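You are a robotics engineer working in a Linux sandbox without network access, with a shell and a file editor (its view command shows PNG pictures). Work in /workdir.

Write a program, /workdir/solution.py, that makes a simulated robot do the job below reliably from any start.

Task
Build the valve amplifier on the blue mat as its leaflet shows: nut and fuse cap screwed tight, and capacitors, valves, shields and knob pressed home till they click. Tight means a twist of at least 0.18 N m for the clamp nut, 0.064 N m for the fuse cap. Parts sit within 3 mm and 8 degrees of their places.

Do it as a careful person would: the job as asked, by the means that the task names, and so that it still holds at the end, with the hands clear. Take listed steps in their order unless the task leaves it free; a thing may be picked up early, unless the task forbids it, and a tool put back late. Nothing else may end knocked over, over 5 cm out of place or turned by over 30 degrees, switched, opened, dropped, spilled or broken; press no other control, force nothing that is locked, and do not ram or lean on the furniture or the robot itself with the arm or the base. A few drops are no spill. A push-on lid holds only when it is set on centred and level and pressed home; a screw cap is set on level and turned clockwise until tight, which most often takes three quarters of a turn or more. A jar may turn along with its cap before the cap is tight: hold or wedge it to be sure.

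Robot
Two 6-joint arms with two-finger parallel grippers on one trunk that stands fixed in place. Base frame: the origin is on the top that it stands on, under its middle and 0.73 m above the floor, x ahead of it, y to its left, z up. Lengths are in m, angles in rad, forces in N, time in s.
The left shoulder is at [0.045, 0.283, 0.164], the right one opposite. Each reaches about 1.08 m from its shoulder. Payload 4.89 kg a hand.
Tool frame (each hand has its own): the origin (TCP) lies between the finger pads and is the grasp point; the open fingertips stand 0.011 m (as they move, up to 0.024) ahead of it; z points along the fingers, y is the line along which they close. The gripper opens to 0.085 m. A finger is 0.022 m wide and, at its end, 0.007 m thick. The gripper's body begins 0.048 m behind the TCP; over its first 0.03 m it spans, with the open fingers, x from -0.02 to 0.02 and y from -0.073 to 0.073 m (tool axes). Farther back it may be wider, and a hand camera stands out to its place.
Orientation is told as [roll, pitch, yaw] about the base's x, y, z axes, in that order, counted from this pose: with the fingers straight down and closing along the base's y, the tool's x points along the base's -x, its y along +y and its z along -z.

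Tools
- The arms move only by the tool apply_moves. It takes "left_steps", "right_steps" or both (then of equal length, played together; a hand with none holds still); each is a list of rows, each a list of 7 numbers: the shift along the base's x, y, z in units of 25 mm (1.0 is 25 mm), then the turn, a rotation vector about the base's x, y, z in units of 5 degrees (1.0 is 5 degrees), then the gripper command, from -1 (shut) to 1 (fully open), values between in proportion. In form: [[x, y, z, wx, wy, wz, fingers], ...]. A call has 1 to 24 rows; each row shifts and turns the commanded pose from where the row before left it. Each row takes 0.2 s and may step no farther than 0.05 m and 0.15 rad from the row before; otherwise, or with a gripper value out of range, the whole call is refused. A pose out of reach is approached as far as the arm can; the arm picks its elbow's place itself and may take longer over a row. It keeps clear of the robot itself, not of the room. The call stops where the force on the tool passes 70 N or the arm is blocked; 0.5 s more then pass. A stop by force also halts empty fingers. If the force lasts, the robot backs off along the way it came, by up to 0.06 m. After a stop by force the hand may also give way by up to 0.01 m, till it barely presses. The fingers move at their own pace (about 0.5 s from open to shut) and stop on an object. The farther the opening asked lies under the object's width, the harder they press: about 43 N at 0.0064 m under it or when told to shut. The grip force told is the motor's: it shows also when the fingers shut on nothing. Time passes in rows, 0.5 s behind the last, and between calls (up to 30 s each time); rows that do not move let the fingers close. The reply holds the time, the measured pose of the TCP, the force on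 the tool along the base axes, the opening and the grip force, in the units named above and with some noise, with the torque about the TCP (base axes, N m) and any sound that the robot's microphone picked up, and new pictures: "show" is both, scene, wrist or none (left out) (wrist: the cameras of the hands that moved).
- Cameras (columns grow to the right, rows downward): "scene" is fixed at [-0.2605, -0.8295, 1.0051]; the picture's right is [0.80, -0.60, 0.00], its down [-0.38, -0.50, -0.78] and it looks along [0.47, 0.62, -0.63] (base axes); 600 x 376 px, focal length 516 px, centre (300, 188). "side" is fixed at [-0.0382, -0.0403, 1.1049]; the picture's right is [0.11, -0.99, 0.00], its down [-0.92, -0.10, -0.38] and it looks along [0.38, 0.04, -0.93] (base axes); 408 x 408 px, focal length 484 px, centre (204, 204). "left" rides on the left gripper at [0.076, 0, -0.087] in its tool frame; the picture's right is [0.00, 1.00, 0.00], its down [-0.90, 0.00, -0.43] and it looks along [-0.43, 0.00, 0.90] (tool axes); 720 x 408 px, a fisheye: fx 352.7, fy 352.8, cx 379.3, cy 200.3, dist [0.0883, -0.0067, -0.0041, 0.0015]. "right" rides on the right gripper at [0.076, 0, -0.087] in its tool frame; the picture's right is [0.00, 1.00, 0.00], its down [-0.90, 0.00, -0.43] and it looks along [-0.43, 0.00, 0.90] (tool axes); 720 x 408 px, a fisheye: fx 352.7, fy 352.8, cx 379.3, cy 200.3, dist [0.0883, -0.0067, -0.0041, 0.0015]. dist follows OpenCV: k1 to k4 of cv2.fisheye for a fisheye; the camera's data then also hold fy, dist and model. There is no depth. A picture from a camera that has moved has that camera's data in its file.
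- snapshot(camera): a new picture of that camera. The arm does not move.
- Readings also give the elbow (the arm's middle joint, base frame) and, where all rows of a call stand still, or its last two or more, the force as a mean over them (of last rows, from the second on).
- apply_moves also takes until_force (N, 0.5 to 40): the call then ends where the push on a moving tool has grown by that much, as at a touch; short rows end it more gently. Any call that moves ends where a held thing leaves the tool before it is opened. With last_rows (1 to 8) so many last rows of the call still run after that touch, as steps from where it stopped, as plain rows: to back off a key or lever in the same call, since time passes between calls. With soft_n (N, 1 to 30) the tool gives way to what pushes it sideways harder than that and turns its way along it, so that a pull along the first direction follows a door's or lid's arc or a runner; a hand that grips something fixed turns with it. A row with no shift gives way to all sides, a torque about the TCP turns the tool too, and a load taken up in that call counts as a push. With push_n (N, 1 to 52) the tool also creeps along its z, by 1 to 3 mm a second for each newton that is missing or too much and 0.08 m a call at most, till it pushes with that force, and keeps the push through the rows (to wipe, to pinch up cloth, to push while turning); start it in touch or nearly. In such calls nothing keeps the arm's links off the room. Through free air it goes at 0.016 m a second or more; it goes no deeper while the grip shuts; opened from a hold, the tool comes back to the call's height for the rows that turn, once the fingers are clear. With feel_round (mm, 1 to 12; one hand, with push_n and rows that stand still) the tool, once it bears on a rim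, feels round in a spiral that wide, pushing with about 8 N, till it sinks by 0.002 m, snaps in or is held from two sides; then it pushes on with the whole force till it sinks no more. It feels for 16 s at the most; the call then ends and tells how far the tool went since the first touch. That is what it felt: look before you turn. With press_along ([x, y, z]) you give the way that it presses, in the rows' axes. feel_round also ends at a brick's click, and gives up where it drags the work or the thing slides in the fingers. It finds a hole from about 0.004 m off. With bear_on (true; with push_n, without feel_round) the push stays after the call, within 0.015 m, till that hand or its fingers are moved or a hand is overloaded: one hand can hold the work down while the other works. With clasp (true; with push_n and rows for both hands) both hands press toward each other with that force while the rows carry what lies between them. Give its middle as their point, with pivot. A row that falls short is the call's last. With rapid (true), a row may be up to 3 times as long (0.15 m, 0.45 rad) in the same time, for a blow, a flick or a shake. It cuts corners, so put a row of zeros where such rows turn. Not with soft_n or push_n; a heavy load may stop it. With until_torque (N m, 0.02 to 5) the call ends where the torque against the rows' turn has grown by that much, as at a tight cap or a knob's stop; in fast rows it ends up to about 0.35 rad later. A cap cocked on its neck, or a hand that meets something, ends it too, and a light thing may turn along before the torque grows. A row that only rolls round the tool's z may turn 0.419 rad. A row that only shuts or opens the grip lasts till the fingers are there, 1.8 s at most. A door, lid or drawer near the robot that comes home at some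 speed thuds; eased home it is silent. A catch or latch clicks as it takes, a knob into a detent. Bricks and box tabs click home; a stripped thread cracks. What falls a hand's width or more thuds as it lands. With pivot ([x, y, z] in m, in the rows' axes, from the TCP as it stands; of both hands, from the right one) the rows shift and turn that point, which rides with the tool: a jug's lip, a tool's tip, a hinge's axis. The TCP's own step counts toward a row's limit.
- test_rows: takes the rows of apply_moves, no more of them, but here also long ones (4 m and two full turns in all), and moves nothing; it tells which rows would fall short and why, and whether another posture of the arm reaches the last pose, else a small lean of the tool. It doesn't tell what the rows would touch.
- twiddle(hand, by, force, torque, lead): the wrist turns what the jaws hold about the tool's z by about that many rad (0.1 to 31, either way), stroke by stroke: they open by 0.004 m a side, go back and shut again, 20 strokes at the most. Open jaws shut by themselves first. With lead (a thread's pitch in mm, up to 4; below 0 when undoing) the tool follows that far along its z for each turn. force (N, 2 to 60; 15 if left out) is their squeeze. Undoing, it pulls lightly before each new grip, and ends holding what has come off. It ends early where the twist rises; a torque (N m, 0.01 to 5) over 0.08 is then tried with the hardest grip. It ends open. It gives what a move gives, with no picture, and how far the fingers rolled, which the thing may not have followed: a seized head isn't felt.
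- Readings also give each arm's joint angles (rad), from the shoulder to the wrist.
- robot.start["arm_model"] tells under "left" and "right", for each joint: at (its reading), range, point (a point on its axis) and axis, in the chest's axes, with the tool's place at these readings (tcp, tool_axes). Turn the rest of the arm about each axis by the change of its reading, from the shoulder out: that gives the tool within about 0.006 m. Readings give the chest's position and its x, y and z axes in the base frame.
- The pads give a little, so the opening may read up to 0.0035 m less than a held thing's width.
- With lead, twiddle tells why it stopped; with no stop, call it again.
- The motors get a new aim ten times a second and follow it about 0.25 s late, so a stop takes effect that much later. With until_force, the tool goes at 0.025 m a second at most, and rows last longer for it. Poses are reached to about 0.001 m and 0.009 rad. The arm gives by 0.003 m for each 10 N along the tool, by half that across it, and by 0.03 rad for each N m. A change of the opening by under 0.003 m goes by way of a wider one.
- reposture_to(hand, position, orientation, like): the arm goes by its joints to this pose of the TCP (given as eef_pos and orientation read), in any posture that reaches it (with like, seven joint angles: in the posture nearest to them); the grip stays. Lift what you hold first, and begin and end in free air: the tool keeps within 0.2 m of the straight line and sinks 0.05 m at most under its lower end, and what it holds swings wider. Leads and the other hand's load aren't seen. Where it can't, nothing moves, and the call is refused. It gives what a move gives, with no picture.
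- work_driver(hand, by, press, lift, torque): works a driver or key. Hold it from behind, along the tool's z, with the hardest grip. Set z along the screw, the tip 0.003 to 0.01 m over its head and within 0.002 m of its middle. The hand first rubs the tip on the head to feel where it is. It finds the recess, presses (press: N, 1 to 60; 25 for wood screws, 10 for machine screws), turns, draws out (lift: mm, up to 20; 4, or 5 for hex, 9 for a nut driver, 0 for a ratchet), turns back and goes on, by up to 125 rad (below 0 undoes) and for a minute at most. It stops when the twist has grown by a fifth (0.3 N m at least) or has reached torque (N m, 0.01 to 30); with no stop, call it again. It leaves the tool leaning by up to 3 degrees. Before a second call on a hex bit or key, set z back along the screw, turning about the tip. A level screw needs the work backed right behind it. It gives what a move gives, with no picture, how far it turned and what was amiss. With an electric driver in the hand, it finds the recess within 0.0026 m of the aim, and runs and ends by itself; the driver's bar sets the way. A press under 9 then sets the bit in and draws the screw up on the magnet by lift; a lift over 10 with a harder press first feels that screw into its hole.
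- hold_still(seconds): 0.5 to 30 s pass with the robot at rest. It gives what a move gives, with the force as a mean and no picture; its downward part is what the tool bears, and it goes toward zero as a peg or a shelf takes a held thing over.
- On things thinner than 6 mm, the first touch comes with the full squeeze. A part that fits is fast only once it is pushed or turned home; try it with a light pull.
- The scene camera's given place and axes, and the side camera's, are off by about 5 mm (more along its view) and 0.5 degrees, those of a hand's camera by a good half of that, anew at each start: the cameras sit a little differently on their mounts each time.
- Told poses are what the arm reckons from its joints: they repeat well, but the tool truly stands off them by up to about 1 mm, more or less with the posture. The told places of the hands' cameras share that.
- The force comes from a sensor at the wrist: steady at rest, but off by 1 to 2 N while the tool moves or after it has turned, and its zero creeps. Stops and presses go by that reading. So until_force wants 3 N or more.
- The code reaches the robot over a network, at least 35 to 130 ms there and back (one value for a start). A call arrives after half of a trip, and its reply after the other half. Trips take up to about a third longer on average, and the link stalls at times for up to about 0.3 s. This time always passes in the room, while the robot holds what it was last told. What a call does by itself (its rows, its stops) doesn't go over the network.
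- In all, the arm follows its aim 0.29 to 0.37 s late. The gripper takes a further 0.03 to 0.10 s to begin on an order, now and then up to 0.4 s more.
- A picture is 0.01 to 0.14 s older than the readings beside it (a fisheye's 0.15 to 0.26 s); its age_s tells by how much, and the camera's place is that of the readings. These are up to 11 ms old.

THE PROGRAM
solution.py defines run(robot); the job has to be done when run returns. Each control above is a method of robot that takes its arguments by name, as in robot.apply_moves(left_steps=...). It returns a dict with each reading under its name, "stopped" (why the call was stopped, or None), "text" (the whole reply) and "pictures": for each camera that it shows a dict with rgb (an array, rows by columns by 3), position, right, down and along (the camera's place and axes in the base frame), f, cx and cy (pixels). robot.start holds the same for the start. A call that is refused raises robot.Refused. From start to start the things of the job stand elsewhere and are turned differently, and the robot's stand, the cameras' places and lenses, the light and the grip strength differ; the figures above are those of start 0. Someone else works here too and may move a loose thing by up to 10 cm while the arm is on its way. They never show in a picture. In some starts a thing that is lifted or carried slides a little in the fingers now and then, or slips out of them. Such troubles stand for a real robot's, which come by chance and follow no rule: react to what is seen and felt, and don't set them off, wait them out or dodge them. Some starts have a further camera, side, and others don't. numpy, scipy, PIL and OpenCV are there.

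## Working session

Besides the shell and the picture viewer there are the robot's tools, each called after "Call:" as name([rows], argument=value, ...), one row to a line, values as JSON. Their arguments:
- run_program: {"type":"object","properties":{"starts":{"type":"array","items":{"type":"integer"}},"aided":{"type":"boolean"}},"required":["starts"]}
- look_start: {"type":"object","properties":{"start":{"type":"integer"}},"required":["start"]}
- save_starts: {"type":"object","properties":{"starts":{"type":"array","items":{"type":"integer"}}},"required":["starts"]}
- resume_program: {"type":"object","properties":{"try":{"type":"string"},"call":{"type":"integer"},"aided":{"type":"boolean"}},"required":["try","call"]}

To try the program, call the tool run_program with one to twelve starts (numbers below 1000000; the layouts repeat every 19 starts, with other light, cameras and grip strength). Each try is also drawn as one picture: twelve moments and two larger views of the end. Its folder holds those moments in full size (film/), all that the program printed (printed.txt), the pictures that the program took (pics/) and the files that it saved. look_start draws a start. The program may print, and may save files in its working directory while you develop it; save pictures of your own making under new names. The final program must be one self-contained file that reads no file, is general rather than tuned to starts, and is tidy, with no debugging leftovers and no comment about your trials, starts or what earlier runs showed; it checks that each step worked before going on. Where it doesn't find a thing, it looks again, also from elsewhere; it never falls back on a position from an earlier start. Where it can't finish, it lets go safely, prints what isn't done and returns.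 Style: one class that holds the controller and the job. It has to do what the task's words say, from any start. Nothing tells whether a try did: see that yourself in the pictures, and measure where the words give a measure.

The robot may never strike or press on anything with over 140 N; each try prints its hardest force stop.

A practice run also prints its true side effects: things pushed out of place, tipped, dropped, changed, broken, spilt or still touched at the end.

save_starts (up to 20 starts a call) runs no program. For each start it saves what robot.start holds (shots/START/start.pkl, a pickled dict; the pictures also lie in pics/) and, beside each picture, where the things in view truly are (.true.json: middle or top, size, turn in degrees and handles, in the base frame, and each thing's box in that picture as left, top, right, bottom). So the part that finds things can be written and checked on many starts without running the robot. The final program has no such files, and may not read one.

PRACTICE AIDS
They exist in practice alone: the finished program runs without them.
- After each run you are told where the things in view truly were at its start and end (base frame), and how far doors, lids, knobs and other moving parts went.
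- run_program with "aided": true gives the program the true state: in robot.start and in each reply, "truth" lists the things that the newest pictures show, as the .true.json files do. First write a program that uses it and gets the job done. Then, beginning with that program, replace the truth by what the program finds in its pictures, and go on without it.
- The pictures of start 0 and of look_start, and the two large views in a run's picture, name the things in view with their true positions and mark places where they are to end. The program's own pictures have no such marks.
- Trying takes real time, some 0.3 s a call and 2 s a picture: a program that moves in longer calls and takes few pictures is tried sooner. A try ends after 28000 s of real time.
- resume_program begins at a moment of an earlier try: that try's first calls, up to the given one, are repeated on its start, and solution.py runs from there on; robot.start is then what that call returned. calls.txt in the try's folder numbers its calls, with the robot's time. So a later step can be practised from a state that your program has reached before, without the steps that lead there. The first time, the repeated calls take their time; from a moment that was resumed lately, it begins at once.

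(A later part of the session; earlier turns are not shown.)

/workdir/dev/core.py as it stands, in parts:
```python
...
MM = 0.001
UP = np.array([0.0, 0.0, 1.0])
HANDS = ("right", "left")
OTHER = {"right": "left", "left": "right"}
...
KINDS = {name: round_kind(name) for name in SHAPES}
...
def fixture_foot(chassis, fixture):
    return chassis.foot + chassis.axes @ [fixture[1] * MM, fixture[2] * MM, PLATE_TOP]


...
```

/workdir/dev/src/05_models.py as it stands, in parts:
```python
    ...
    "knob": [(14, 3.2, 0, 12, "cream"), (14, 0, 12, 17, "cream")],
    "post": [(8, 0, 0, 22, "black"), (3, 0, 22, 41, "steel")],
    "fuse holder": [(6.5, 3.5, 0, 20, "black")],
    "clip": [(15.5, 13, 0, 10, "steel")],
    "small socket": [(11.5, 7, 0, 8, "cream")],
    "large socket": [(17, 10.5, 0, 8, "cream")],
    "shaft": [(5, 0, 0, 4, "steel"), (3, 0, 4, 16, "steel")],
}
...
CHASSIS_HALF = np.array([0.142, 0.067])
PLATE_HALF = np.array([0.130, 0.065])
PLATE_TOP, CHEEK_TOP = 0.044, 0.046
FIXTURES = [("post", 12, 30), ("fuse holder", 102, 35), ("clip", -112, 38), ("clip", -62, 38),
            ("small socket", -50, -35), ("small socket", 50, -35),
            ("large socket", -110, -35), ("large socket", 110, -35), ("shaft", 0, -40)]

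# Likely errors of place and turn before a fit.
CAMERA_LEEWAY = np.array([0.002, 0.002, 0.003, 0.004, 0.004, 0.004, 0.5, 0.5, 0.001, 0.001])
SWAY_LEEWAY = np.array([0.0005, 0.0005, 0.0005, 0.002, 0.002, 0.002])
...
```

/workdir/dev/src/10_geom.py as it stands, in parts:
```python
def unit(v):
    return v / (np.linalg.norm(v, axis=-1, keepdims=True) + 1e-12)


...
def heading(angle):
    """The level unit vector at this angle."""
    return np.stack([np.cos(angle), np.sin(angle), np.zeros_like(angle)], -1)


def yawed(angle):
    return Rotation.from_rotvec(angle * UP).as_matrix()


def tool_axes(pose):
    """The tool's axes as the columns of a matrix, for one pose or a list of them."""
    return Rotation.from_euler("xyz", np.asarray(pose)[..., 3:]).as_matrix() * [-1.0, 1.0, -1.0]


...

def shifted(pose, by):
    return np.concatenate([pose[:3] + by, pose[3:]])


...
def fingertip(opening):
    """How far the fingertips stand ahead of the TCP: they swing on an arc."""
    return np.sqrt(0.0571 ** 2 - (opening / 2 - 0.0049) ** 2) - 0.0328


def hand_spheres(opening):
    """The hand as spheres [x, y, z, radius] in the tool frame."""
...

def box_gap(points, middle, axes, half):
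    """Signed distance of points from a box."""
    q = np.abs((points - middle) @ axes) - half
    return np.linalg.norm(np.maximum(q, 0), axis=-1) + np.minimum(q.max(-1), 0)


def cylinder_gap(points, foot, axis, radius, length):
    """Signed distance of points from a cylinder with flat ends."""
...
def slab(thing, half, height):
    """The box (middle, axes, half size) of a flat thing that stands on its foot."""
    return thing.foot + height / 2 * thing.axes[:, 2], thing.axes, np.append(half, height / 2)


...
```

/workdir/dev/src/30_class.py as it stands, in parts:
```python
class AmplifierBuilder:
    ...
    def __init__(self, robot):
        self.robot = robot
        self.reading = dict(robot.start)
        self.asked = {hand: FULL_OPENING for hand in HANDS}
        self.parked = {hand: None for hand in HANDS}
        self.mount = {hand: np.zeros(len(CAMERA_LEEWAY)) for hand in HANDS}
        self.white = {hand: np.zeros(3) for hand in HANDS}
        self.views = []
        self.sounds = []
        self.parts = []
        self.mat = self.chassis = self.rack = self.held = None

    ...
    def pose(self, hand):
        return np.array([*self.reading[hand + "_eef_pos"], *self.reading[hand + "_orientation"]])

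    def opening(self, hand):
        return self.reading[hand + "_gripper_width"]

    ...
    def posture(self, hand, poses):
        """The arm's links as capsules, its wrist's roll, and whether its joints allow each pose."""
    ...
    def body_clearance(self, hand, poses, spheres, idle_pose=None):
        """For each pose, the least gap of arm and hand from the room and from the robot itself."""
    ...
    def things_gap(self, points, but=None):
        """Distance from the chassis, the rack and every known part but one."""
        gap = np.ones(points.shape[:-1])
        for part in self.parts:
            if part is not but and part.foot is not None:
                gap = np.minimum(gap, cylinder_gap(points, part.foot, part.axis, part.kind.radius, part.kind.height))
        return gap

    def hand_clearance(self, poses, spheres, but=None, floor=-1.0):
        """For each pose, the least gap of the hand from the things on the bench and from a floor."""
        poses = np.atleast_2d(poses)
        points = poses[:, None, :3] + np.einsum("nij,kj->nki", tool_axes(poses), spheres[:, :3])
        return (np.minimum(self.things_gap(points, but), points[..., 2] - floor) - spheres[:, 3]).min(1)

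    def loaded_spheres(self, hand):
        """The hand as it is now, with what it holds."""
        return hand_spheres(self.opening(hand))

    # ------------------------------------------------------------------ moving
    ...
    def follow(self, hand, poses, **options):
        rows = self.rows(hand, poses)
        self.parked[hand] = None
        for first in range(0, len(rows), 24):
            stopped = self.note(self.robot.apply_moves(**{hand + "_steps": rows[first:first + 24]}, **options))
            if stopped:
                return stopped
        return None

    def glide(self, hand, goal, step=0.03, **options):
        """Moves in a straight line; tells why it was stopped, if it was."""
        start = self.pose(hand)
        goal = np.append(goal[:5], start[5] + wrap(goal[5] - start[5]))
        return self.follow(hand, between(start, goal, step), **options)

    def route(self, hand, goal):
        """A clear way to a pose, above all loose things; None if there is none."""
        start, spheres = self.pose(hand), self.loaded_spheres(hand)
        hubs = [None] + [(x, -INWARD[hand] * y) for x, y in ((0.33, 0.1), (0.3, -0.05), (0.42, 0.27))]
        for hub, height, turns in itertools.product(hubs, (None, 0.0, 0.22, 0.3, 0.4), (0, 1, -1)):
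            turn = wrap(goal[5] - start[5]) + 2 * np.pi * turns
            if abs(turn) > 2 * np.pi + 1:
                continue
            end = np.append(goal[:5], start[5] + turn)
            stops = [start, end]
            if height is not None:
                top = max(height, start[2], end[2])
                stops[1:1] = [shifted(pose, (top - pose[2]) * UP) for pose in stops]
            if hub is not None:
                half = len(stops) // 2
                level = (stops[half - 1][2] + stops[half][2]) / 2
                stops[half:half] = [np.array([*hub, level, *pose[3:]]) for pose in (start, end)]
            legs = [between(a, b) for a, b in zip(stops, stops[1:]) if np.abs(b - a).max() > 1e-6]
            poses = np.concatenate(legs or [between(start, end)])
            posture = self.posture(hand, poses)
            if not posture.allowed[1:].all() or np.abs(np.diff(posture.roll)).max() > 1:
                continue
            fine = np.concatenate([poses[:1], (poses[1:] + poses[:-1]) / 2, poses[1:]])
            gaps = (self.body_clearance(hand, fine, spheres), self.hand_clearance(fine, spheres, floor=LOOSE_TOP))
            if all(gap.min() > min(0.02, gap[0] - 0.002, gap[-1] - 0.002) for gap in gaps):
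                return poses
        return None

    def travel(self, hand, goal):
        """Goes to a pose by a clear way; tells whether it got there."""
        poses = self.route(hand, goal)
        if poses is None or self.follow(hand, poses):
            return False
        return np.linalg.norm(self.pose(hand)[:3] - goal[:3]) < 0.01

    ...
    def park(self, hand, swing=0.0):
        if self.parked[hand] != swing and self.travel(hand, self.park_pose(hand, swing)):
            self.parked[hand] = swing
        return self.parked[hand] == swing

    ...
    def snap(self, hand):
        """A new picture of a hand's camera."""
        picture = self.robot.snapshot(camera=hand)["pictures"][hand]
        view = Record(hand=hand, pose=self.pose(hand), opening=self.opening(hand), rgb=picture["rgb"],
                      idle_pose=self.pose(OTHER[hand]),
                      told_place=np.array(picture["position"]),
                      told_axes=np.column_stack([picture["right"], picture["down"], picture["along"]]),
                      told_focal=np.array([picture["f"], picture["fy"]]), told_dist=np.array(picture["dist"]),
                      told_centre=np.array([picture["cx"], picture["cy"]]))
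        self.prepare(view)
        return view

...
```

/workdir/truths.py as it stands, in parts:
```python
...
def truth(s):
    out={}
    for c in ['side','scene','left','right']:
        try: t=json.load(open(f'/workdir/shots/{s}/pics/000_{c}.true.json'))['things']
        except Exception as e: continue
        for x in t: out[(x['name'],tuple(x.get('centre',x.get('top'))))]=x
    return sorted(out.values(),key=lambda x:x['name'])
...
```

```bash
cd /workdir && cat dev/src/40_find.py dev/data.py dev/refine.py dev/collect.py dev/mont.py dev/build.sh
```

```text
    def fit(self, views, things, leeways, reaches=(4, 3, 2, 1.2, 1.2), calibrate=()):
        """Moves things until their outlines lie on the pictures' edges, and gives the moved copies.

        A thing's leeway is the likely error of its place and turn, as six numbers or as a matrix
        whose columns are the ways it may move. Reaches are in mm, one for each round.
        The cameras of the hands in calibrate are adjusted along with the things: how each sits
        on its mount, and how far the arm swayed from its told pose in each view.
        """
        bases = [np.diag(leeway) if np.ndim(leeway) == 1 else leeway for leeway in leeways]
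        first, size = 6 * len(things), len(CAMERA_LEEWAY)
        mounts = {hand: first + size * k + np.arange(size) for k, hand in enumerate(calibrate)}
        sways = first + size * len(calibrate) + np.arange(6 * len(views) * bool(calibrate)).reshape(-1, 6)
        gone = np.concatenate([np.zeros(first)] + [self.mount[hand] / CAMERA_LEEWAY for hand in calibrate]
                              + [view.sway / SWAY_LEEWAY for view in views[:len(sways)]])
        for reach in reaches:
            matches = []
            for (n, view), (k, thing) in itertools.product(enumerate(views), enumerate(things)):
                match = edge_offsets(view, thing, reach * MM)
                rows = np.zeros((len(match.points), len(gone)))
                turning = np.cross(match.points - thing.foot, match.slopes)
                rows[:, 6 * k:6 * k + 6] = np.hstack([match.slopes, turning]) @ bases[k]
                if view.hand in calibrate:
                    slopes = camera_slopes(view, match)
                    rows[:, mounts[view.hand]] = slopes * CAMERA_LEEWAY
                    rows[:, sways[n]] = slopes[:, :6] * SWAY_LEEWAY
                matches.append((rows, match.offsets, match.worth, match.span))
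            rows, offsets, worth, span = (np.concatenate(column) for column in zip(*matches))
            step = np.zeros(len(gone))
            for tolerance in (0.6, 0.4, 0.3, 0.3):
                weighted = rows.T * worth / (1 + ((offsets - rows @ step) / (tolerance * span)) ** 2) ** 2
                step = np.linalg.solve(weighted @ rows + np.eye(len(gone)), weighted @ offsets - gone)
            gone += step
            changes = [basis @ part for basis, part in zip(bases, step[:first].reshape(-1, 6))]
            things = [moved(thing, change[:3], Rotation.from_rotvec(change[3:]).as_matrix())
                      for thing, change in zip(things, changes)]
            for hand in calibrate:
                self.mount[hand] = gone[mounts[hand]] * CAMERA_LEEWAY
            for view, columns in zip(views, sways):
                view.sway = gone[columns] * SWAY_LEEWAY
            for view in views:
                self.aim(view)
        return things

    def tints(self, view, pixels):
        """Colours in a picture, measured against the bench's."""
        return sample(view.tint, pixels) - self.white[view.hand]

    def paint_map(self, views, points, paint):
        """How much each point looks like this paint, over the views that show it."""
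        total, count = np.zeros(points.shape[:-1]), np.full(points.shape[:-1], 0.2)
        for view in views:
            pixels, shown = in_sight(view, points)
            total += shown * likeness(self.tints(view, pixels), PAINTS[paint])
            count += shown
        return total / count

    def match_flat(self, views, height, paint, pattern, yaws):
        """Where a level pattern of one paint lies best: its middle and its axes."""
        cell = 0.004
        places = level_grid((-0.3, -0.7), (0.9, 0.8), cell, height)
        found = self.paint_map(views, places, paint).astype(np.float32)
        offsets = level_grid((-0.32, -0.32), (0.321, 0.321), cell, 0.0)
        best = None
        for yaw in yaws:
            x, y, _ = np.moveaxis(np.abs(offsets @ yawed(yaw)), -1, 0)
            merit = cv2.filter2D(found, -1, pattern(x, y).astype(np.float32), borderType=cv2.BORDER_CONSTANT)
            if best is None or merit.max() > best[0]:
                best = merit.max(), places.reshape(-1, 3)[merit.argmax()] * [1, 1, 0], yawed(yaw)
        return best[1:]

    def balance_white(self, views):
        """Takes the bare bench beside the mat as each camera's measure of colour and lightness."""
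        places = level_grid((0.0, -0.3), (0.5, 0.5), 0.01, 0.0)
        if self.mat is not None:
            x, y, _ = np.moveaxis((places - self.mat.foot) @ self.mat.axes, -1, 0)
            places = places[(x < -MAT_HALF[0]) | (y > MAT_HALF[1])]
        for hand in {view.hand for view in views}:
            tints = []
            for view in views:
                if view.hand == hand:
                    pixels, shown = in_sight(view, places)
                    tints.append(sample(view.tint, pixels)[shown])
            tints = np.concatenate(tints)
            warmth = tints[:, 0] + tints[:, 1]
            self.white[hand] = np.median(tints[np.abs(warmth - np.percentile(warmth, 75)) < 0.2], axis=0)

    def find_mat(self, views):
        def pattern(x, y):
            beyond = np.maximum(x - MAT_HALF[0], y - MAT_HALF[1])
            return np.clip(-beyond / 0.002, -1, 1) * (np.abs(beyond) < 0.03)

        foot, axes = self.match_flat(views, MAT_TOP, "mat", pattern, np.radians(np.arange(-20, 21, 2)))
        mat = Record(foot=foot, axes=axes, edges=[rectangle_outline(-MAT_HALF, MAT_HALF, MAT_TOP, 0.012)], fixtures=[])
        mat, = self.fit(views, [mat], [FLAT_LEEWAY], (8, 5, 3))
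        self.mat = mat
        return outline_score(views, mat)

    def find_chassis(self, views, calibrate=()):
        """Finds the chassis by its wooden cheeks, and tells its front from its back by its fixtures."""
        def pattern(x, y):
            beyond = np.maximum(np.abs(x - 0.136) - 0.006, y - CHASSIS_HALF[1])
            return np.clip(0.5 - beyond / 0.004, 0, 1) - 0.25 * (beyond < 0.02)

        foot, axes = self.match_flat(views, MAT_TOP + CHEEK_TOP, "wood", pattern, np.radians(np.arange(0, 180, 2)))
        cheek = np.array([PLATE_HALF[0], -CHASSIS_HALF[1]])
        points, tangents = rectangle_outline(-PLATE_HALF, PLATE_HALF, PLATE_TOP)
        lengthwise = tangents[:, 1] == 0
        edges = [rectangle_outline(cheek, CHASSIS_HALF, CHEEK_TOP), rectangle_outline(-CHASSIS_HALF, -cheek, CHEEK_TOP),
                 (points[lengthwise], tangents[lengthwise])]
        guesses = [Record(foot=foot + MAT_TOP * UP, axes=axes @ yawed(turn), edges=edges, fixtures=list(FIXTURES))
                   for turn in (0.0, np.pi)]
        guesses = self.fit(views, guesses, [FLAT_LEEWAY] * 2, (8, 6, 4))
        return max(guesses, key=lambda guess: outline_score(views, guess)), [outline_score(views, g) for g in guesses]

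import sys,glob,pickle,time,os; sys.path.insert(0,'/workdir/dev')
from mont import *
from core import *
def load(s):
    f=sorted(glob.glob(f'/workdir/runs/*_start{s}/data.pkl'))[-1]
    d=pickle.load(open(f,'rb')); d['views']=[Record(**v) for v in d['views']]
    if 'things' in d:
      for v in d['views']:
        for t in getattr(v,'truth',None) or []:
            if t['name'] in ['amplifier chassis','ring transformer','clamp dish','cartridge fuse','clamp nut','fuse cap','can capacitor','small valve','valve shield','large valve','volume knob'] and not any(u['name']==t['name'] and np.linalg.norm(np.subtract(u['centre'],t['centre']))<0.005 for u in d['things']): d['things'].append(t)
    return d
def bgr(rgb,g=0.65): return np.ascontiguousarray((255*(rgb[...,::-1]/255.)**g).astype('uint8'))
STARTS=[20,21,22,23,24,26,27,28,29,31,32,34,36,37,38]
def plane(view,o,u,v,ur,vr,res,grid=None,gamma=0.6):
    a=np.arange(ur[0],ur[1],res); b=np.arange(vr[1],vr[0],-res)
    P=np.array(o)+a[None,:,None]*np.array(u)+b[:,None,None]*np.array(v)
    uv=project(view,P).astype('f4'); im=bgr(cv2.remap(view.rgb,uv[...,0],uv[...,1],cv2.INTER_CUBIC),gamma)
    if grid:
        ov=im.copy(); xs=np.arange(np.ceil(ur[0]/grid),ur[1]/grid)*grid; ys=np.arange(np.ceil(vr[0]/grid),vr[1]/grid)*grid
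        for x in xs: i=int(round((x-ur[0])/res)); cv2.line(ov,(i,0),(i,len(b)),(0,255,0),1)
        for y in ys: i=int(round((vr[1]-y)/res)); cv2.line(ov,(0,i),(len(a),i),(0,255,0),1)
        im=cv2.addWeighted(im,.85,ov,.15,0)
        for x in xs: cv2.putText(im,'%d'%round(x*1000),(int((x-ur[0])/res)+1,len(b)-3),0,.33,(0,255,255))
        for y in ys: cv2.putText(im,'%d'%round(y*1000),(1,int((vr[1]-y)/res)-1),0,.33,(0,255,255))
    return im
np.set_printoptions(precision=2,suppress=True,linewidth=180)
def setup(s):
    d=load(s); b=AmplifierBuilder(Record(start=d['start']))
    for v in d['views']:
        if not hasattr(v,'told_focal'): v.idle_pose=b.park_pose(OTHER[v.hand],0.0); v.told_focal,v.told_centre,v.told_dist=v.focal,v.centre,np.array(v.dist)
        b.prepare(v)
    return d,b,lambda *tags:[v for v in d['views'] if v.tag in tags]
def overlay(v,things,S=3,box=None,g=0.65):
    im=bgr(v.rgb,g); x0=y0=0
    if box is not None:
        c,r=box; x0,y0=int(c[0]-r),int(c[1]-r); im=cv2.warpAffine(im,np.float32([[1,0,-x0],[0,1,-y0]]),(2*r,2*r))
    im=cv2.resize(im,None,fx=S,fy=S,interpolation=cv2.INTER_CUBIC)
    for t in things:
        px,n,l=traced(v,*outline(t,v.place))
        for p in px[l>0.3]: cv2.circle(im,tuple(np.rint(((p-[x0,y0])+.5)*S-.5).astype(int).tolist()),1,(0,255,0),-1)
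    return im
from data import *
from collections import defaultdict
def eo(*a):
    m=edge_offsets(*a); return m.points,m.offsets,m.slopes,m.worth,0
def gather(rows,key,v,th,reach=1.8):
    P,o,S,w,_=eo(v,th,reach*MM)
    if not len(P): return
    d=P-th.foot; z=d@th.axis; rad=d-z[:,None]*th.axis; r=np.linalg.norm(rad,axis=1)
    zs={q for t in SHAPES[th.kind.name] for q in t[2:4]}; rs={q for t in SHAPES[th.kind.name] for q in t[:2]}
    for i in range(len(P)):
        zi=round(float(z[i]*1e3),3); ri=round(float(r[i]*1e3),3)
        k=(ri,zi if zi in zs else -1) if ri in rs else (0,99)
        rows[(key,*k)].append((S[i]@unit(rad[i])*MM,S[i]@th.axis*MM,o[i],w[i]))
def rsolve(A,o,w):
    x=np.zeros(A.shape[1])
    for c in (3,3,2,2,1.5,1.5,1,1,.8,.8,.8,.8):
        ww=w/(1+((o-A@x)/c)**2)**2; x=np.linalg.solve((A.T*ww)@A+3*np.eye(len(x)),(A.T*ww)@o)
    return x,ww.sum()/len(w)
def report(rows):
    last=None
    for k in sorted(rows):
        a=np.array(rows[k]); x,q=rsolve(a[:,:2],a[:,2],a[:,3])
        if k[0]!=last: print('\n'+k[0],end=': '); last=k[0]
        print(f'r{k[1]:g}'+(f' z{k[2]:g}' if k[2]>=0 else ' side'),f'{x[0]:+.1f}'+(f',{x[1]:+.1f}' if k[2]>=0 else ''),f'q{q*100:.0f}',end=' | ')
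    print()
if __name__=='__main__':
  rows=defaultdict(list); pos=defaultdict(list); M=[]; cal={}
  for s in STARTS:
    d,b,V=setup(s); b.balance_white(V('park')); b.find_mat(V('park')); b.balance_white(V('survey'))
    ch,sc=b.find_chassis(V('survey')); b.chassis=ch; vs=V('survey','chassis')
    for v in vs: b.shade(v)
    ch,mat=b.fit(vs,[ch,b.mat],[CHASSIS_LEEWAY,FLAT_LEEWAY],(7,5,4,3,2,1.5),HANDS)
    q=[outline_score([v],ch) for v in vs]; vs=[v for v,x in zip(vs,q) if x>0.8*np.percentile(q,70)]
    ch,mat=b.fit(vs,[ch,mat],[CHASSIS_LEEWAY,FLAT_LEEWAY],(2,1.5,1.2),HANDS)
    cal[s]=(b.mount,b.white,ch,mat)
    M+=[b.mount[h]*([1e3]*6+[1,1,1e3,1e3]) for h in HANDS]; pos['z'].append(ch.foot*1e3-[t for t in d['things'] if 'chassis' in t['name']][0]['centre']*np.array([1e3,1e3,0]))
    for f in FIXTURES:
        th=Record(kind=KINDS[f[0]],foot=fixture_foot(ch,f),axis=ch.axes[:,2])
        t2,=b.fit(vs,[th],[np.array([.002,.002,1e-6,1e-6,1e-6,1e-6])],(3,2,2,1.5,1.5,1.2))
        pos[f].append((t2.foot-th.foot)@ch.axes*1e3)
        for v in vs:
            if v.tag=='chassis': gather(rows,f[0],v,t2)
    for v in vs:
      for nm,th in(('box',Record(**{**vars(ch),'fixtures':[]})),('mat',mat)):
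        P,o,S,w,_=eo(v,th,.0013); L=(P-th.foot)@th.axes*1e3; S=S@th.axes*MM
        for i in range(len(P)):
            for a,vals in((0,(142,130,160)),(1,(65,67,275))):
                if round(abs(L[i,a]),2) in vals: rows[nm,round(abs(L[i,a])),round(L[i,2])].append((S[i,a]*np.sign(L[i,a]),S[i,2],o[i],w[i]))
  pickle.dump(cal,open('cal.pkl','wb'))
  print('mount',np.mean(M,0),np.std(M,0))
  for k in pos: print(k,np.median(pos[k],0),np.std(pos[k],0))
  report(rows)

import pickle, time
def run(robot):
    b=AmplifierBuilder(robot); out=[]; T={}
    def tr(r):
        for t in r.get('truth',[]):
            if t['name'] in NAMES: T[t['name'],round(t['centre'][0]/.01),round(t['centre'][1]/.01)]=t
    NAMES=['amplifier chassis','ring transformer','clamp dish','cartridge fuse','clamp nut','fuse cap','can capacitor','small valve','valve shield','large valve','volume knob']
    tr(robot.start); things=list(T.values()); last={}
    snap0=robot.snapshot
    class W:
        start=robot.start; Refused=robot.Refused
        def __getattr__(s,n): return getattr(robot,n)
        def snapshot(s,**k):
            r=snap0(**k); last['t']=r.get('truth'); return r
    b.robot=W()
    def keep(v,tag,t=None):
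        if v is None: print('no view',tag,t and t['centre']); return False
        out.append(dict(vars(v),tag=tag,target=t,truth=last['t'])); return True
    fuse=[t for t in things if t['name']=='cartridge fuse'][0]['centre']
    for h in HANDS:
        b.glide(h,shifted(b.pose(h),np.array([-0.02,0,0.08])))
        if not b.park(h): print('no park',h)
    for h in HANDS: keep(b.snap(h),'park')
    m=np.array([fuse[0]-0.07,fuse[1]+0.11,0]); b.mat=Record(middle=m,axes=np.eye(3))
    ch=[t for t in things if t['name']=='amplifier chassis'][0]
    Q=np.pi/2
    for h,sv in (('left',[(-0.03,0.33,-Q),(-0.05,0.12,-Q),(-0.05,-0.1,-Q),(0.06,0.1,0),(0.0,0.32,Q*0.7)]),
                 ('right',[(0.06,-0.15,0),(-0.05,-0.29,Q),(-0.07,-0.06,Q),(-0.07,0.2,Q),(-0.24,0.12,1.7*Q),(-0.24,-0.15,2.3*Q)])):
        for x,y,yaw in sv: keep(b.look_at(h,m+[x,y,0],yaw,0.34),'survey')
        for yaw in ((1.7,0,-1.7) if h=='left' else (3.2,1.6,0)): keep(b.look_at(h,np.array(ch['centre']),yaw,0.21),'chassis',ch)
        for t in sorted(things,key=lambda t:t['centre'][1]):
            c=np.array(t['centre'])
            if t is ch or (h=='left')!=(c[1]>0.2 and c[0]>0.25): continue
            y0=np.arctan2(c[1]-0.0,c[0]-0.25)
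            for dy in(-0.7,0.7): keep(b.look_at(h,c,y0+dy,0.19),'close',t)
        if not b.park(h): print('no park',h)
    pickle.dump(dict(views=out,things=things,start={k:v for k,v in robot.start.items() if k!='pictures'}),open('data.pkl','wb'))
    print(len(out),b.sounds)
import sys,cv2,numpy as np
def mont(files,out,cols=2,scale=1.0,rot=True,crop=None):
    ims=[]
    for f in files:
        im=cv2.imread(f) if isinstance(f,str) else f
        if crop: im=im[crop[1]:crop[3],crop[0]:crop[2]]
        if rot: im=im[::-1,::-1]
        ims.append(cv2.resize(np.ascontiguousarray(im),None,fx=scale,fy=scale,interpolation=cv2.INTER_CUBIC if scale>1 else cv2.INTER_AREA))
    h=max(i.shape[0] for i in ims); w=max(i.shape[1] for i in ims)
    W=np.zeros((h*((len(ims)+cols-1)//cols),w*cols,3),np.uint8)
    for k,i in enumerate(ims): W[h*(k//cols):h*(k//cols)+i.shape[0],w*(k%cols):w*(k%cols)+i.shape[1]]=i
    cv2.imwrite(out,W)
#!/bin/bash
cd /workdir; cat dev/src/*.py > dev/core.py; cat dev/core.py "$@" > solution.py; python3 -c "import ast;ast.parse(open('solution.py').read())"
```

View /workdir/start0/pics/000_side.png

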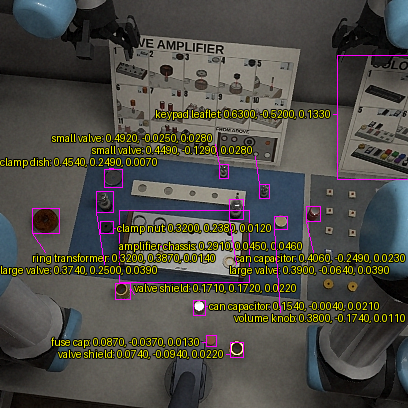

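```bash
cd /workdir && cat truths.py; python3 -c "
from truths import truth
for t in truth(0): print(t)
" | cut -c1-330; ls runs | head -40; cat dev/e4.py | head -60
```

```text
import json,glob,pickle
def truth(s):
    out={}
    for c in ['side','scene','left','right']:
        try: t=json.load(open(f'/workdir/shots/{s}/pics/000_{c}.true.json'))['things']
        except Exception as e: continue
        for x in t: out[(x['name'],tuple(x.get('centre',x.get('top'))))]=x
    return sorted(out.values(),key=lambda x:x['name'])
if __name__=='__main__':
  for s in range(20):
    d=pickle.load(open(f'shots/{s}/start.pkl','rb'))
    print('==',s,list(d['pictures']),d['left_eef_pos'],d['right_eef_pos'],d['chest position'],d['pictures']['scene']['position'], d['pictures']['left']['f'], d['pictures']['left']['rgb'].shape)
    print('; '.join(f"{x['name']} {x['centre']} {x['yaw']}"+(f" TILT{x['tilt']}" if x['tilt'] else '') for x in truth(s)))
{'name': 'amplifier chassis', 'centre': [0.291, 0.045, 0.046], 'size': [0.284, 0.134, 0.087], 'yaw': -90.0, 'tilt': 0, 'foot_top_z': [0.002, 0.089], 'box': [549, -219, 761, -82]}
{'name': 'can capacitor', 'centre': [0.154, -0.004, 0.021], 'size': [0.025, 0.025, 0.042], 'yaw': -8.0, 'tilt': 0, 'foot_top_z': [0.0, 0.042]}
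{'name': 'can capacitor', 'centre': [0.406, -0.249, 0.023], 'size': [0.025, 0.025, 0.042], 'yaw': 170.0, 'tilt': 0, 'foot_top_z': [0.002, 0.044], 'box': [412, -171, 451, -125]}
{'name': 'cartridge fuse', 'centre': [0.431, -0.065, 0.022], 'size': [0.006, 0.006, 0.032], 'yaw': -90.0, 'tilt': 0, 'foot_top_z': [0.006, 0.038], 'box': [597, -106, 628, -80]}
{'name': 'clamp dish', 'centre': [0.454, 0.249, 0.007], 'size': [0.046, 0.046, 0.009], 'yaw': 122.0, 'tilt': 0, 'foot_top_z': [0.002, 0.011], 'box': [758, -31, 797, 25]}
{'name': 'clamp nut', 'centre': [0.32, 0.238, 0.012], 'size': [0.027, 0.027, 0.02], 'yaw': 121.0, 'tilt': 0, 'foot_top_z': [0.002, 0.022]}
{'name': 'fuse cap', 'centre': [0.087, -0.037, 0.013], 'size': [0.021, 0.021, 0.025], 'yaw': -77.0, 'tilt': 0, 'foot_top_z': [0.0, 0.025]}
{'name': 'keypad leaflet', 'centre': [0.63, -0.52, 0.133], 'size': [0.42, 0.193, 0.265], 'yaw': -90.0, 'tilt': 0, 'foot_top_z': [0.0, 0.265], 'box': [-57, -14, 366, 311]}
{'name': 'large valve', 'centre': [0.39, -0.064, 0.039], 'size': [0.029, 0.029, 0.074], 'yaw': -109.0, 'tilt': 0, 'foot_top_z': [0.002, 0.076], 'box': [571, -181, 677, -88]}
{'name': 'large valve', 'centre': [0.374, 0.25, 0.039], 'size': [0.029, 0.029, 0.074], 'yaw': -2.0, 'tilt': 0, 'foot_top_z': [0.002, 0.076]}
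{'name': 'ring transformer', 'centre': [0.32, 0.387, 0.014], 'size': [0.056, 0.056, 0.028], 'yaw': 177.0, 'tilt': 0, 'foot_top_z': [0.0, 0.028]}
{'name': 'small valve', 'centre': [0.449, -0.129, 0.028], 'size': [0.021, 0.021, 0.051], 'yaw': 9.0, 'tilt': 0, 'foot_top_z': [0.002, 0.053], 'box': [532, -113, 585, -68]}
{'name': 'small valve', 'centre': [0.492, -0.025, 0.028], 'size': [0.021, 0.021, 0.051], 'yaw': -3.0, 'tilt': 0, 'foot_top_z': [0.002, 0.053], 'box': [618, -50, 670, -6]}
{'name': 'valve shield', 'centre': [0.171, 0.172, 0.022], 'size': [0.028, 0.028, 0.044], 'yaw': 45.0, 'tilt': 0, 'foot_top_z': [0.0, 0.044]}
{'name': 'valve shield', 'centre': [0.074, -0.094, 0.022], 'size': [0.028, 0.028, 0.044], 'yaw': 178.0, 'tilt': 0, 'foot_top_z': [0.0, 0.044]}
{'name': 'volume knob', 'centre': [0.38, -0.174, 0.011], 'size': [0.028, 0.028, 0.017], 'yaw': -56.0, 'tilt': 0, 'foot_top_z': [0.002, 0.019], 'box': [484, -176, 528, -136]}
002_start0
003_start19
004_start0
005_start22
005_start23
005_start29
006_start20
006_start21
006_start24
006_start26
006_start27
006_start28
006_start31
006_start32
006_start34
006_start36
006_start37
006_start38
007_start38

def run(robot):
    b=AmplifierBuilder(robot)
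    for h in HANDS:
        b.glide(h,shifted(b.pose(h),np.array([-0.02,0,0.08]))); b.park(h)
    h='right'; np.set_printoptions(precision=2,suppress=True)
    for yaw in (3.2,1.6,0):
        g=pose_with(CAMERA_PLACE+0.21*CAMERA_ALONG,np.array([.29,.045,.046]),yaw)
        b.travel(h,g); P=[b.pose(h)]; ims=[]; C=[]
        for k in range(4):
            p=robot.snapshot(camera=h)['pictures'][h]; ims.append(cv2.cvtColor(p['rgb'],cv2.COLOR_RGB2GRAY)); C.append(p['position']); import time; time.sleep(0.2)
        b.note(robot.hold_still(seconds=0.5)); P.append(b.pose(h))
        pts=cv2.goodFeaturesToTrack(ims[-1][:240],60,0.02,10)
        print('px',[round(float(np.median(np.linalg.norm(cv2.calcOpticalFlowPyrLK(ims[-1],i,pts,None)[0]-pts,axis=-1))),2) for i in ims[:-1]],'cam',np.linalg.norm(np.array(C)-C[-1],axis=1)*1e3)
        for k in range(3): b.glide(h,g); P.append(b.pose(h))
        print(np.round(wrap(np.array(P)-g)*1e3,1).tolist())
```

```bash
cd /workdir && python3 - <<'E'
import re
p='dev/src/05_models.py'; s=open(p).read()
s=s.replace('PLATE_TOP, CHEEK_TOP = 0.044, 0.046','PLATE_TOP, CHEEK_TOP = 0.042, 0.044')
s=s.replace('("small socket", -50, -35), ("small socket", 50, -35)','("small socket", -52, -34), ("small socket", 52, -34)')
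s=s.replace('("large socket", -110, -35), ("large socket", 110, -35), ("shaft", 0, -40)','("large socket", -108, -34), ("large socket", 108, -34), ("shaft", 0, -42)')
s=s.replace('(3, 0, 22, 41, "steel")','(3, 0, 22, 45, "steel")')
open(p,'w').write(s)
E
dev/build.sh && cd dev && time OMP_NUM_THREADS=1 python3 refine.py
```

```text
mount [-0.31 -0.34 -2.17 -0.2   1.05 -0.21 -0.06 -0.05  0.07  0.09] [1.52 1.87 3.27 3.05 2.26 3.42 0.09 0.13 0.31 0.32]
z [0.31 0.37 1.92] [0.3  0.35 0.24]
('post', 12, 30) [0.04 0.14 0.  ] [0.09 0.17 0.  ]
('fuse holder', 102, 35) [-0.48  0.12 -0.  ] [0.23 0.2  0.  ]
('clip', -112, 38) [0.03 0.19 0.  ] [0.25 0.17 0.  ]
('clip', -62, 38) [-0.46  0.2  -0.  ] [0.2 0.2 0. ]
('small socket', -52, -34) [1.33 0.33 0.01] [0.12 0.09 0.  ]
('small socket', 52, -34) [-1.07  0.11 -0.  ] [0.12 0.07 0.  ]
('large socket', -108, -34) [ 0.32 -0.44 -0.  ] [0.51 0.27 0.  ]
('large socket', 108, -34) [0.2  0.13 0.  ] [0.2  0.29 0.  ]
('shaft', 0, -42) [0.03 1.01 0.  ] [0.15 0.13 0.  ]

box: r65 z42 -0.1,+0.0 q57 | r67 z44 +0.1,-0.2 q35 | r130 z44 -0.1,-0.2 q60 | r142 z44 +0.0,+0.8 q43 | 
clip: r13 z0 +0.2,+0.3 q35 | r13 z10 -0.1,-0.2 q21 | r15.5 side +0.4 q11 | r15.5 z-0 +0.1,+0.3 q38 | r15.5 z10 -0.1,+0.1 q20 | 
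fuse holder: r3.5 z0 +0.2,+0.1 q34 | r3.5 z20 +0.8,+0.5 q12 | r6.5 side +0.1 q32 | r6.5 z0 +0.1,+1.0 q47 | r6.5 z20 +0.2,-0.8 q35 | 
large socket: r10.5 z-0 +0.0,-0.3 q25 | r10.5 z8 -0.1,-1.3 q24 | r17 side -0.5 q16 | r17 z0 -0.6,+0.4 q30 | r17 z8 -0.4,-0.4 q30 | 
mat: r160 z2 +0.1,-0.2 q64 | r275 z2 +0.2,-0.2 q57 | 
post: r3 side -0.0 q28 | r3 z22 -0.4,+0.7 q8 | r3 z45 -0.9,-1.0 q11 | r8 side -0.2 q41 | r8 z-0 -0.4,+0.7 q40 | r8 z22 -0.3,-1.2 q22 | 
shaft: r3 side +0.1 q18 | r3 z4 -0.3,-0.2 q20 | r3 z16 +0.0,-1.0 q17 | r5 side +0.1 q27 | r5 z-0 +0.2,+0.3 q47 | r5 z4 -0.1,-0.1 q33 | 
small socket: r7 z0 -0.2,+0.6 q32 | r7 z8 -0.0,-1.5 q36 | r11.5 side -0.2 q19 | r11.5 z-0 -0.0,+1.1 q45 | r11.5 z8 -0.2,-0.2 q46 | 
real	1m46.784s
user	1m45.292s
sys	0m1.811s
```

```bash
cd /workdir && python3 - <<'E'
p='dev/src/05_models.py'; s=open(p).read()
s=s[:s.index('FIXTURES = ')]+'''FIXTURES = [("post", 12, 30), ("fuse holder", 101.5, 35), ("clip", -112, 38), ("clip", -62.5, 38),
            ("small socket", -50.8, -34), ("small socket", 50.8, -34),
            ("large socket", -108, -34), ("large socket", 108, -34), ("shaft", 0, -41)]
'''+s[s.index('\n# Likely errors'):]
s=s.replace('"post": [(8, 0, 0, 22, "black"), (3, 0, 22, 45, "steel")]','"post": [(7.7, 0, 0, 21, "black"), (3, 0, 21, 44, "steel")]')
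s=s.replace('[(6.5, 3.5, 0, 20, "black")]','[(6.6, 4, 0, 19.5, "black")]').replace('[(11.5, 7, 0, 8, "cream")]','[(11.3, 7, 0, 7, "cream")]').replace('[(17, 10.5, 0, 8, "cream")]','[(16.5, 10.5, 0, 7, "cream")]').replace('(3, 0, 4, 16, "steel")','(3, 0, 4, 15, "steel")')
open(p,'w').write(s)

p='dev/src/30_class.py'; s=open(p).read()
s=s.replace('''        self.parked = {hand: None''','''        self.aimed = {hand: self.pose(hand) for hand in HANDS}
        self.parked = {hand: None''')
s=s.replace('''                gap = np.minimum(gap, cylinder_gap(points, part.foot, part.axis, part.kind.radius, part.kind.height))
        return gap
''','''                gap = np.minimum(gap, cylinder_gap(points, part.foot, part.axis, part.kind.radius, part.kind.height))
        if self.chassis is not None:
            gap = np.minimum(gap, box_gap(points, *slab(self.chassis, CHASSIS_HALF, PLATE_TOP)))
            for fixture in FIXTURES:
                kind, foot = KINDS[fixture[0]], fixture_foot(self.chassis, fixture)
                gap = np.minimum(gap, cylinder_gap(points, foot, UP, kind.radius, kind.height))
        return gap
''')
s=s.replace('''        return hand_spheres(self.opening(hand))
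''','''        spheres = hand_spheres(self.opening(hand))
        if self.held is not None and self.held.hand == hand:
            spheres = np.concatenate([spheres, part_spheres(self.held)])
        return spheres
''')
s=s.replace('''            if stopped:
                return stopped
        return None
''','''            if stopped:
                break
        self.aimed[hand] = self.pose(hand) if stopped or "push_n" in options else poses[-1]
        return stopped
''')
s=s.replace('''        start = self.pose(hand)
        goal = np.append''','''        start = self.aimed[hand]
        goal = np.append''')
s=s.replace('start, spheres = self.pose(hand), self.loaded_spheres(hand)','start, spheres = self.aimed[hand], self.loaded_spheres(hand)')
s=s.replace('''    def route(self, hand, goal):''','''    def stay(self, hand, rows=1, **options):
        return self.follow(hand, np.tile(self.aimed[hand], (rows + 1, 1)), **options)

    def set_opening(self, hand, opening):
        self.asked[hand] = opening
        self.stay(hand)

    def route(self, hand, goal):''')
s=s.replace('''        """A new picture of a hand's camera."""
''','''        """A new picture of a hand's camera, once the arm is at rest."""
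        self.note(self.robot.hold_still(seconds=0.7))
''')
open(p,'w').write(s)

p='dev/src/10_geom.py'; s=open(p).read()
s=s.replace('''def shifted(pose, by):''','''def pose_holding(hold, foot, axis, yaw):
    """The pose, at about this yaw, that brings a part held so in the tool frame to a foot and an axis."""
    closing = heading(yaw + np.pi / 2)
    frames = []
    for along, across in ((axis, closing), (hold.axis, np.array([0.0, 1.0, 0.0]))):
        third = unit(np.cross(along, across))
        frames.append(np.column_stack([along, np.cross(third, along), third]))
    axes = frames[0] @ frames[1].T
    return np.append(foot - axes @ hold.foot, Rotation.from_matrix(axes * [-1.0, 1.0, -1.0]).as_euler("xyz"))


def shifted(pose, by):''')
s=s.replace('''def box_gap(points''','''def part_spheres(part):
    """Points on a part's mantle, as spheres without radius."""
    across = unit(np.cross(part.axis, [0.0, 1.0, 0.0]))
    ring = Rotation.from_rotvec(np.arange(8)[:, None] * np.pi / 4 * part.axis).apply(across) * part.kind.radius
    points = part.foot + np.linspace(0, part.kind.height, 5)[:, None, None] * part.axis + ring
    return np.pad(points.reshape(-1, 3), ((0, 0), (0, 1)))


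def box_gap(points''')
open(p,'w').write(s)
E
cat > dev/aid.py <<'E'

import time, pickle
TRUE={'ring transformer':'transformer','clamp dish':'dish','clamp nut':'nut','cartridge fuse':'fuse','fuse cap':'fuse cap','can capacitor':'capacitor','small valve':'small valve','valve shield':'shield','large valve':'large valve','volume knob':'knob'}
TIPS={'transformer':7,'dish':1.5,'nut':9.5,'fuse':23,'fuse cap':12,'capacitor':18,'small valve':20,'shield':20,'large valve':35,'knob':4}
np.set_printoptions(precision=2,suppress=True,linewidth=200)
class X(AmplifierBuilder):
    def setup(b,things):
        for t in things:
            if t['name'] in TRUE: b.parts.append(Record(kind=KINDS[TRUE[t['name']]],foot=np.array([*t['centre'][:2],t['foot_top_z'][0]]),axis=UP,done=False))
            if t['name']=='amplifier chassis': b.chassis=Record(foot=np.array([t['centre'][0]+.0003,t['centre'][1]+.0003,.002]),axes=yawed(np.radians(t['yaw'])),fixtures=FIXTURES,edges=[])
            if t['name']=='cartridge fuse': b.mat=Record(foot=np.array([t['centre'][0]-.07,t['centre'][1]+.11,0]),axes=np.eye(3))
    def log(b,h,tag,ref=None):
        r=b.reading; p=b.pose(h); s=''
        if b.held is not None and ref is not None: s='foot %s'%((p[:3]+tool_axes(p)@b.held.foot-ref)*1e3)
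        print(tag,s,'F',np.array(r[h+'_wrist_force']),'T',np.round(r[h+'_wrist_torque'],3).tolist(),'w %.1f g %.0f'%(1e3*b.opening(h),r[h+'_grip_force']),r['stopped'],{k:v for k,v in b.last.items() if k not in b.robot.start and k not in('stopped','text','pictures','truth','taken')})
    def note(b,r): b.last=r; return super().note(r)
    def best(b,h,hold,foot,axis,opening,but):
        P=np.array([pose_holding(hold,foot,axis,y) for y in np.arange(-np.pi,np.pi,np.pi/12)]); sp=hand_spheres(opening); g=np.ones(len(P))
        for up in (0,.02,.04,.07,.11):
            Q=P.copy(); Q[:,2]+=up
            g=np.minimum.reduce([g,b.body_clearance(h,Q,sp)-.005,b.hand_clearance(Q,sp[sp[:,2]<(0.018 if b.held else 1)],but)])
        k=np.argmax(np.minimum(g,.012)-.0005*np.abs(b.posture(h,P).roll)); return P[k],g[k]
    def pick(b,h,part,off=(0,0,0)):
        k=part.kind; hold=Record(hand=h,kind=k,part=part,axis=-UP,foot=(fingertip(2*k.radius)+TIPS[k.name]*MM)*UP)
        op=2*k.radius+.014; p,g=b.best(h,hold,part.foot+off,UP,op,part); print('==',k.name,h,'clear',round(g*1e3,1))
        if g<0.002: return False
        b.asked[h]=op; top=shifted(p,(0.11+(0.02 if 'large' in k.name else 0))*UP)
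        if not b.travel(h,top): print('no travel'); return False
        b.glide(h,shifted(p,.01*UP),0.02); b.glide(h,p,0.005); b.set_opening(h,0); b.held=hold; b.log(h,'shut',part.foot); part.foot=None
        b.glide(h,top,0.02); b.log(h,'up'); return True
    def over(b,h,foot,above):
        p,g=b.best(h,b.held,foot,UP,2*b.held.kind.radius+.01,None); print('place clear',round(g*1e3,1),'yaw',p[5])
        assert b.travel(h,shifted(p,0.09*UP)); b.glide(h,shifted(p,above*UP),0.02); return p
    def release(b,h,foot):
        b.set_opening(h,2*b.held.kind.radius+.01); b.held.part.foot=foot; b.held.part.done=True; b.held=None; b.log(h,'open'); b.glide(h,shifted(b.aimed[h],.09*UP),0.02)
    def fx(b,name,i=0): return fixture_foot(b.chassis,[f for f in FIXTURES if f[0]==name][i])
    def part(b,name): return [p for p in b.parts if p.kind.name==name and not p.done]
E
python3 - <<'E'
import sys; sys.path.insert(0,'/workdir')
from truths import truth
for s in (1,2,5,6,8,11,12,14,16,18):
    print(s,' '.join(f"{t['name'].split()[-1][:4]}({t['centre'][0]:.2f},{t['centre'][1]:.2f})" for t in truth(s) if t['name'] in ['amplifier chassis','ring transformer','clamp dish','cartridge fuse','clamp nut','fuse cap','can capacitor','small valve','valve shield','large valve','volume knob']))
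E
```

```text
1 chas(0.29,0.10) capa(0.27,-0.17) capa(0.11,0.03) fuse(0.43,-0.01) dish(0.29,0.30) nut(0.44,0.29) cap(0.16,0.08) valv(0.39,0.11) valv(0.16,0.30) tran(0.23,0.44) valv(0.35,0.35) valv(0.29,-0.08) shie(0.36,-0.10) shie(0.49,0.08) knob(0.48,-0.07)
2 chas(0.32,0.13) capa(0.39,-0.07) capa(0.11,-0.03) fuse(0.43,-0.01) dish(0.27,0.34) nut(0.41,0.33) cap(0.41,-0.20) valv(0.43,0.43) valv(0.47,0.19) tran(0.15,0.16) valv(0.47,0.27) valv(0.12,0.03) shie(0.32,-0.11) shie(0.23,-0.19) knob(0.12,-0.16)
5 chas(0.24,0.14) capa(0.31,-0.15) capa(-0.03,0.08) fuse(0.38,0.04) dish(0.35,0.35) nut(0.20,0.39) cap(0.42,-0.02) valv(0.28,0.38) valv(0.30,0.47) tran(0.10,0.16) valv(0.35,0.25) valv(0.22,0.34) shie(0.09,0.00) shie(0.22,-0.08) knob(0.43,0.27)
6 chas(0.26,-0.00) capa(0.21,-0.21) capa(0.10,-0.18) fuse(0.38,-0.12) dish(0.38,0.23) nut(0.31,0.23) cap(0.37,-0.30) valv(0.23,0.19) valv(0.06,-0.07) tran(0.06,0.11) valv(0.38,-0.20) valv(0.43,0.10) shie(0.15,-0.24) shie(0.12,-0.05) knob(0.28,-0.24)
8 chas(0.27,0.10) capa(0.42,-0.13) capa(0.06,-0.12) fuse(0.38,-0.01) dish(0.12,0.26) nut(0.33,0.32) cap(0.44,0.13) valv(0.42,-0.03) valv(0.21,-0.11) tran(0.13,0.06) valv(0.43,0.19) valv(0.26,-0.09) shie(0.14,-0.07) shie(0.30,-0.19) knob(0.12,-0.13)
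11 chas(0.30,0.06) capa(0.11,-0.12) capa(0.35,-0.12) fuse(0.43,-0.07) dish(0.41,0.35) nut(0.24,0.25) cap(0.20,-0.26) valv(0.11,0.13) valv(0.47,-0.13) tran(0.31,0.26) valv(0.09,-0.00) valv(0.48,0.02) shie(0.49,-0.05) shie(0.51,-0.21) knob(0.44,-0.19)
12 chas(0.29,-0.06) capa(0.15,0.03) capa(0.32,-0.27) fuse(0.43,-0.17) dish(0.09,-0.05) nut(0.41,0.14) cap(0.48,-0.11) valv(0.49,0.08) valv(0.35,0.14) tran(0.28,0.16) valv(0.48,0.13) valv(0.40,0.00) shie(0.10,-0.13) shie(0.37,-0.24) knob(0.48,0.01)
14 chas(0.29,0.14) capa(0.48,-0.09) capa(0.48,-0.02) fuse(0.43,0.04) dish(0.12,0.14) nut(0.47,0.27) cap(0.36,-0.03) valv(0.30,0.46) valv(0.37,0.32) tran(0.27,0.34) valv(0.48,0.36) valv(0.21,-0.10) shie(0.38,-0.08) shie(0.27,-0.07) knob(0.11,-0.01)
16 chas(0.29,0.05) capa(0.05,-0.18) capa(0.34,-0.24) fuse(0.43,-0.07) dish(0.47,0.30) nut(0.29,0.28) cap(0.40,-0.17) valv(0.39,0.24) valv(0.39,0.01) tran(0.14,-0.01) valv(0.47,0.22) valv(0.14,0.22) shie(0.12,0.08) shie(0.30,-0.15) knob(0.50,0.15)
18 chas(0.29,0.04) capa(0.33,-0.24) capa(0.07,-0.17) fuse(0.43,-0.07) dish(0.36,0.31) nut(0.49,0.24) cap(0.49,-0.21) valv(0.42,-0.15) valv(0.13,-0.05) tran(0.11,0.05) valv(0.37,0.40) valv(0.42,0.27) shie(0.07,-0.08) shie(0.34,-0.14) knob(0.39,0.04)
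```

```bash
cd /workdir && cat > dev/m1.py <<'E'
def run(robot):
    b=X(robot); b.setup(robot.start['truth']); print(len(b.parts))
    for h in HANDS: b.glide(h,shifted(b.pose(h),np.array([-0.02,0,0.08]))); b.park(h)
    def get(name):
        for p in b.part(name):
            for h in (('left','right') if p.foot[1]>0.2 else HANDS):
                b.park(OTHER[h])
                if b.pick(h,p): return h
    def touch(h,p,ref,depth,f=3):
        b.glide(h,shifted(p,depth*UP),0.002,until_force=f); b.log(h,'touch',ref)
    post=b.fx('post'); first=True
    for name,fx,z,above in (('transformer',post,0,.05),('dish',post,.028,.022),('nut',post,.03,.02),('fuse',b.fx('fuse holder'),0,.025),('fuse cap',b.fx('fuse holder'),0.008,.03),
         ('capacitor',b.fx('clip'),0,.015),('small valve',b.fx('small socket'),0,.012),('shield',b.fx('small socket'),0,.056),('large valve',b.fx('large socket',1),0,.012),('knob',b.fx('shaft'),0.003,.018)):
        h=get(name)
        if h is None: print('skip',name); continue
        b.snap(h); foot=fx+z*UP; p=b.over(h,foot,above); b.snap(h); touch(h,p,fx,-.012)
        if first: print(b.last['text']); first=False
        if name in('nut','fuse cap'):
            b.stay(h,5,push_n=5); b.log(h,'push5',fx); print(b.last['text'].split('\n')[-3:])
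            for k in range(4):
                r=robot.twiddle(hand=h,by=12.0,force=15,torque=0.2 if name=='nut' else 0.075,lead=1.0); b.note(r); b.aimed[h]=b.pose(h); b.log(h,'twiddle',fx); print('TEXT',r['text'][-400:] if k else r['text'])
                if r['stopped']: break
        elif name not in('transformer','dish','fuse'):
            for f in (5,10,15,20,30): b.stay(h,5,push_n=f); b.log(h,'push%d'%f,fx)
            b.glide(h,shifted(b.aimed[h],.008*UP),0.002); b.log(h,'back',fx)
        b.release(h,foot); b.snap(h)
E
dev/build.sh dev/aid.py dev/m1.py
```

```text
(no output)
```

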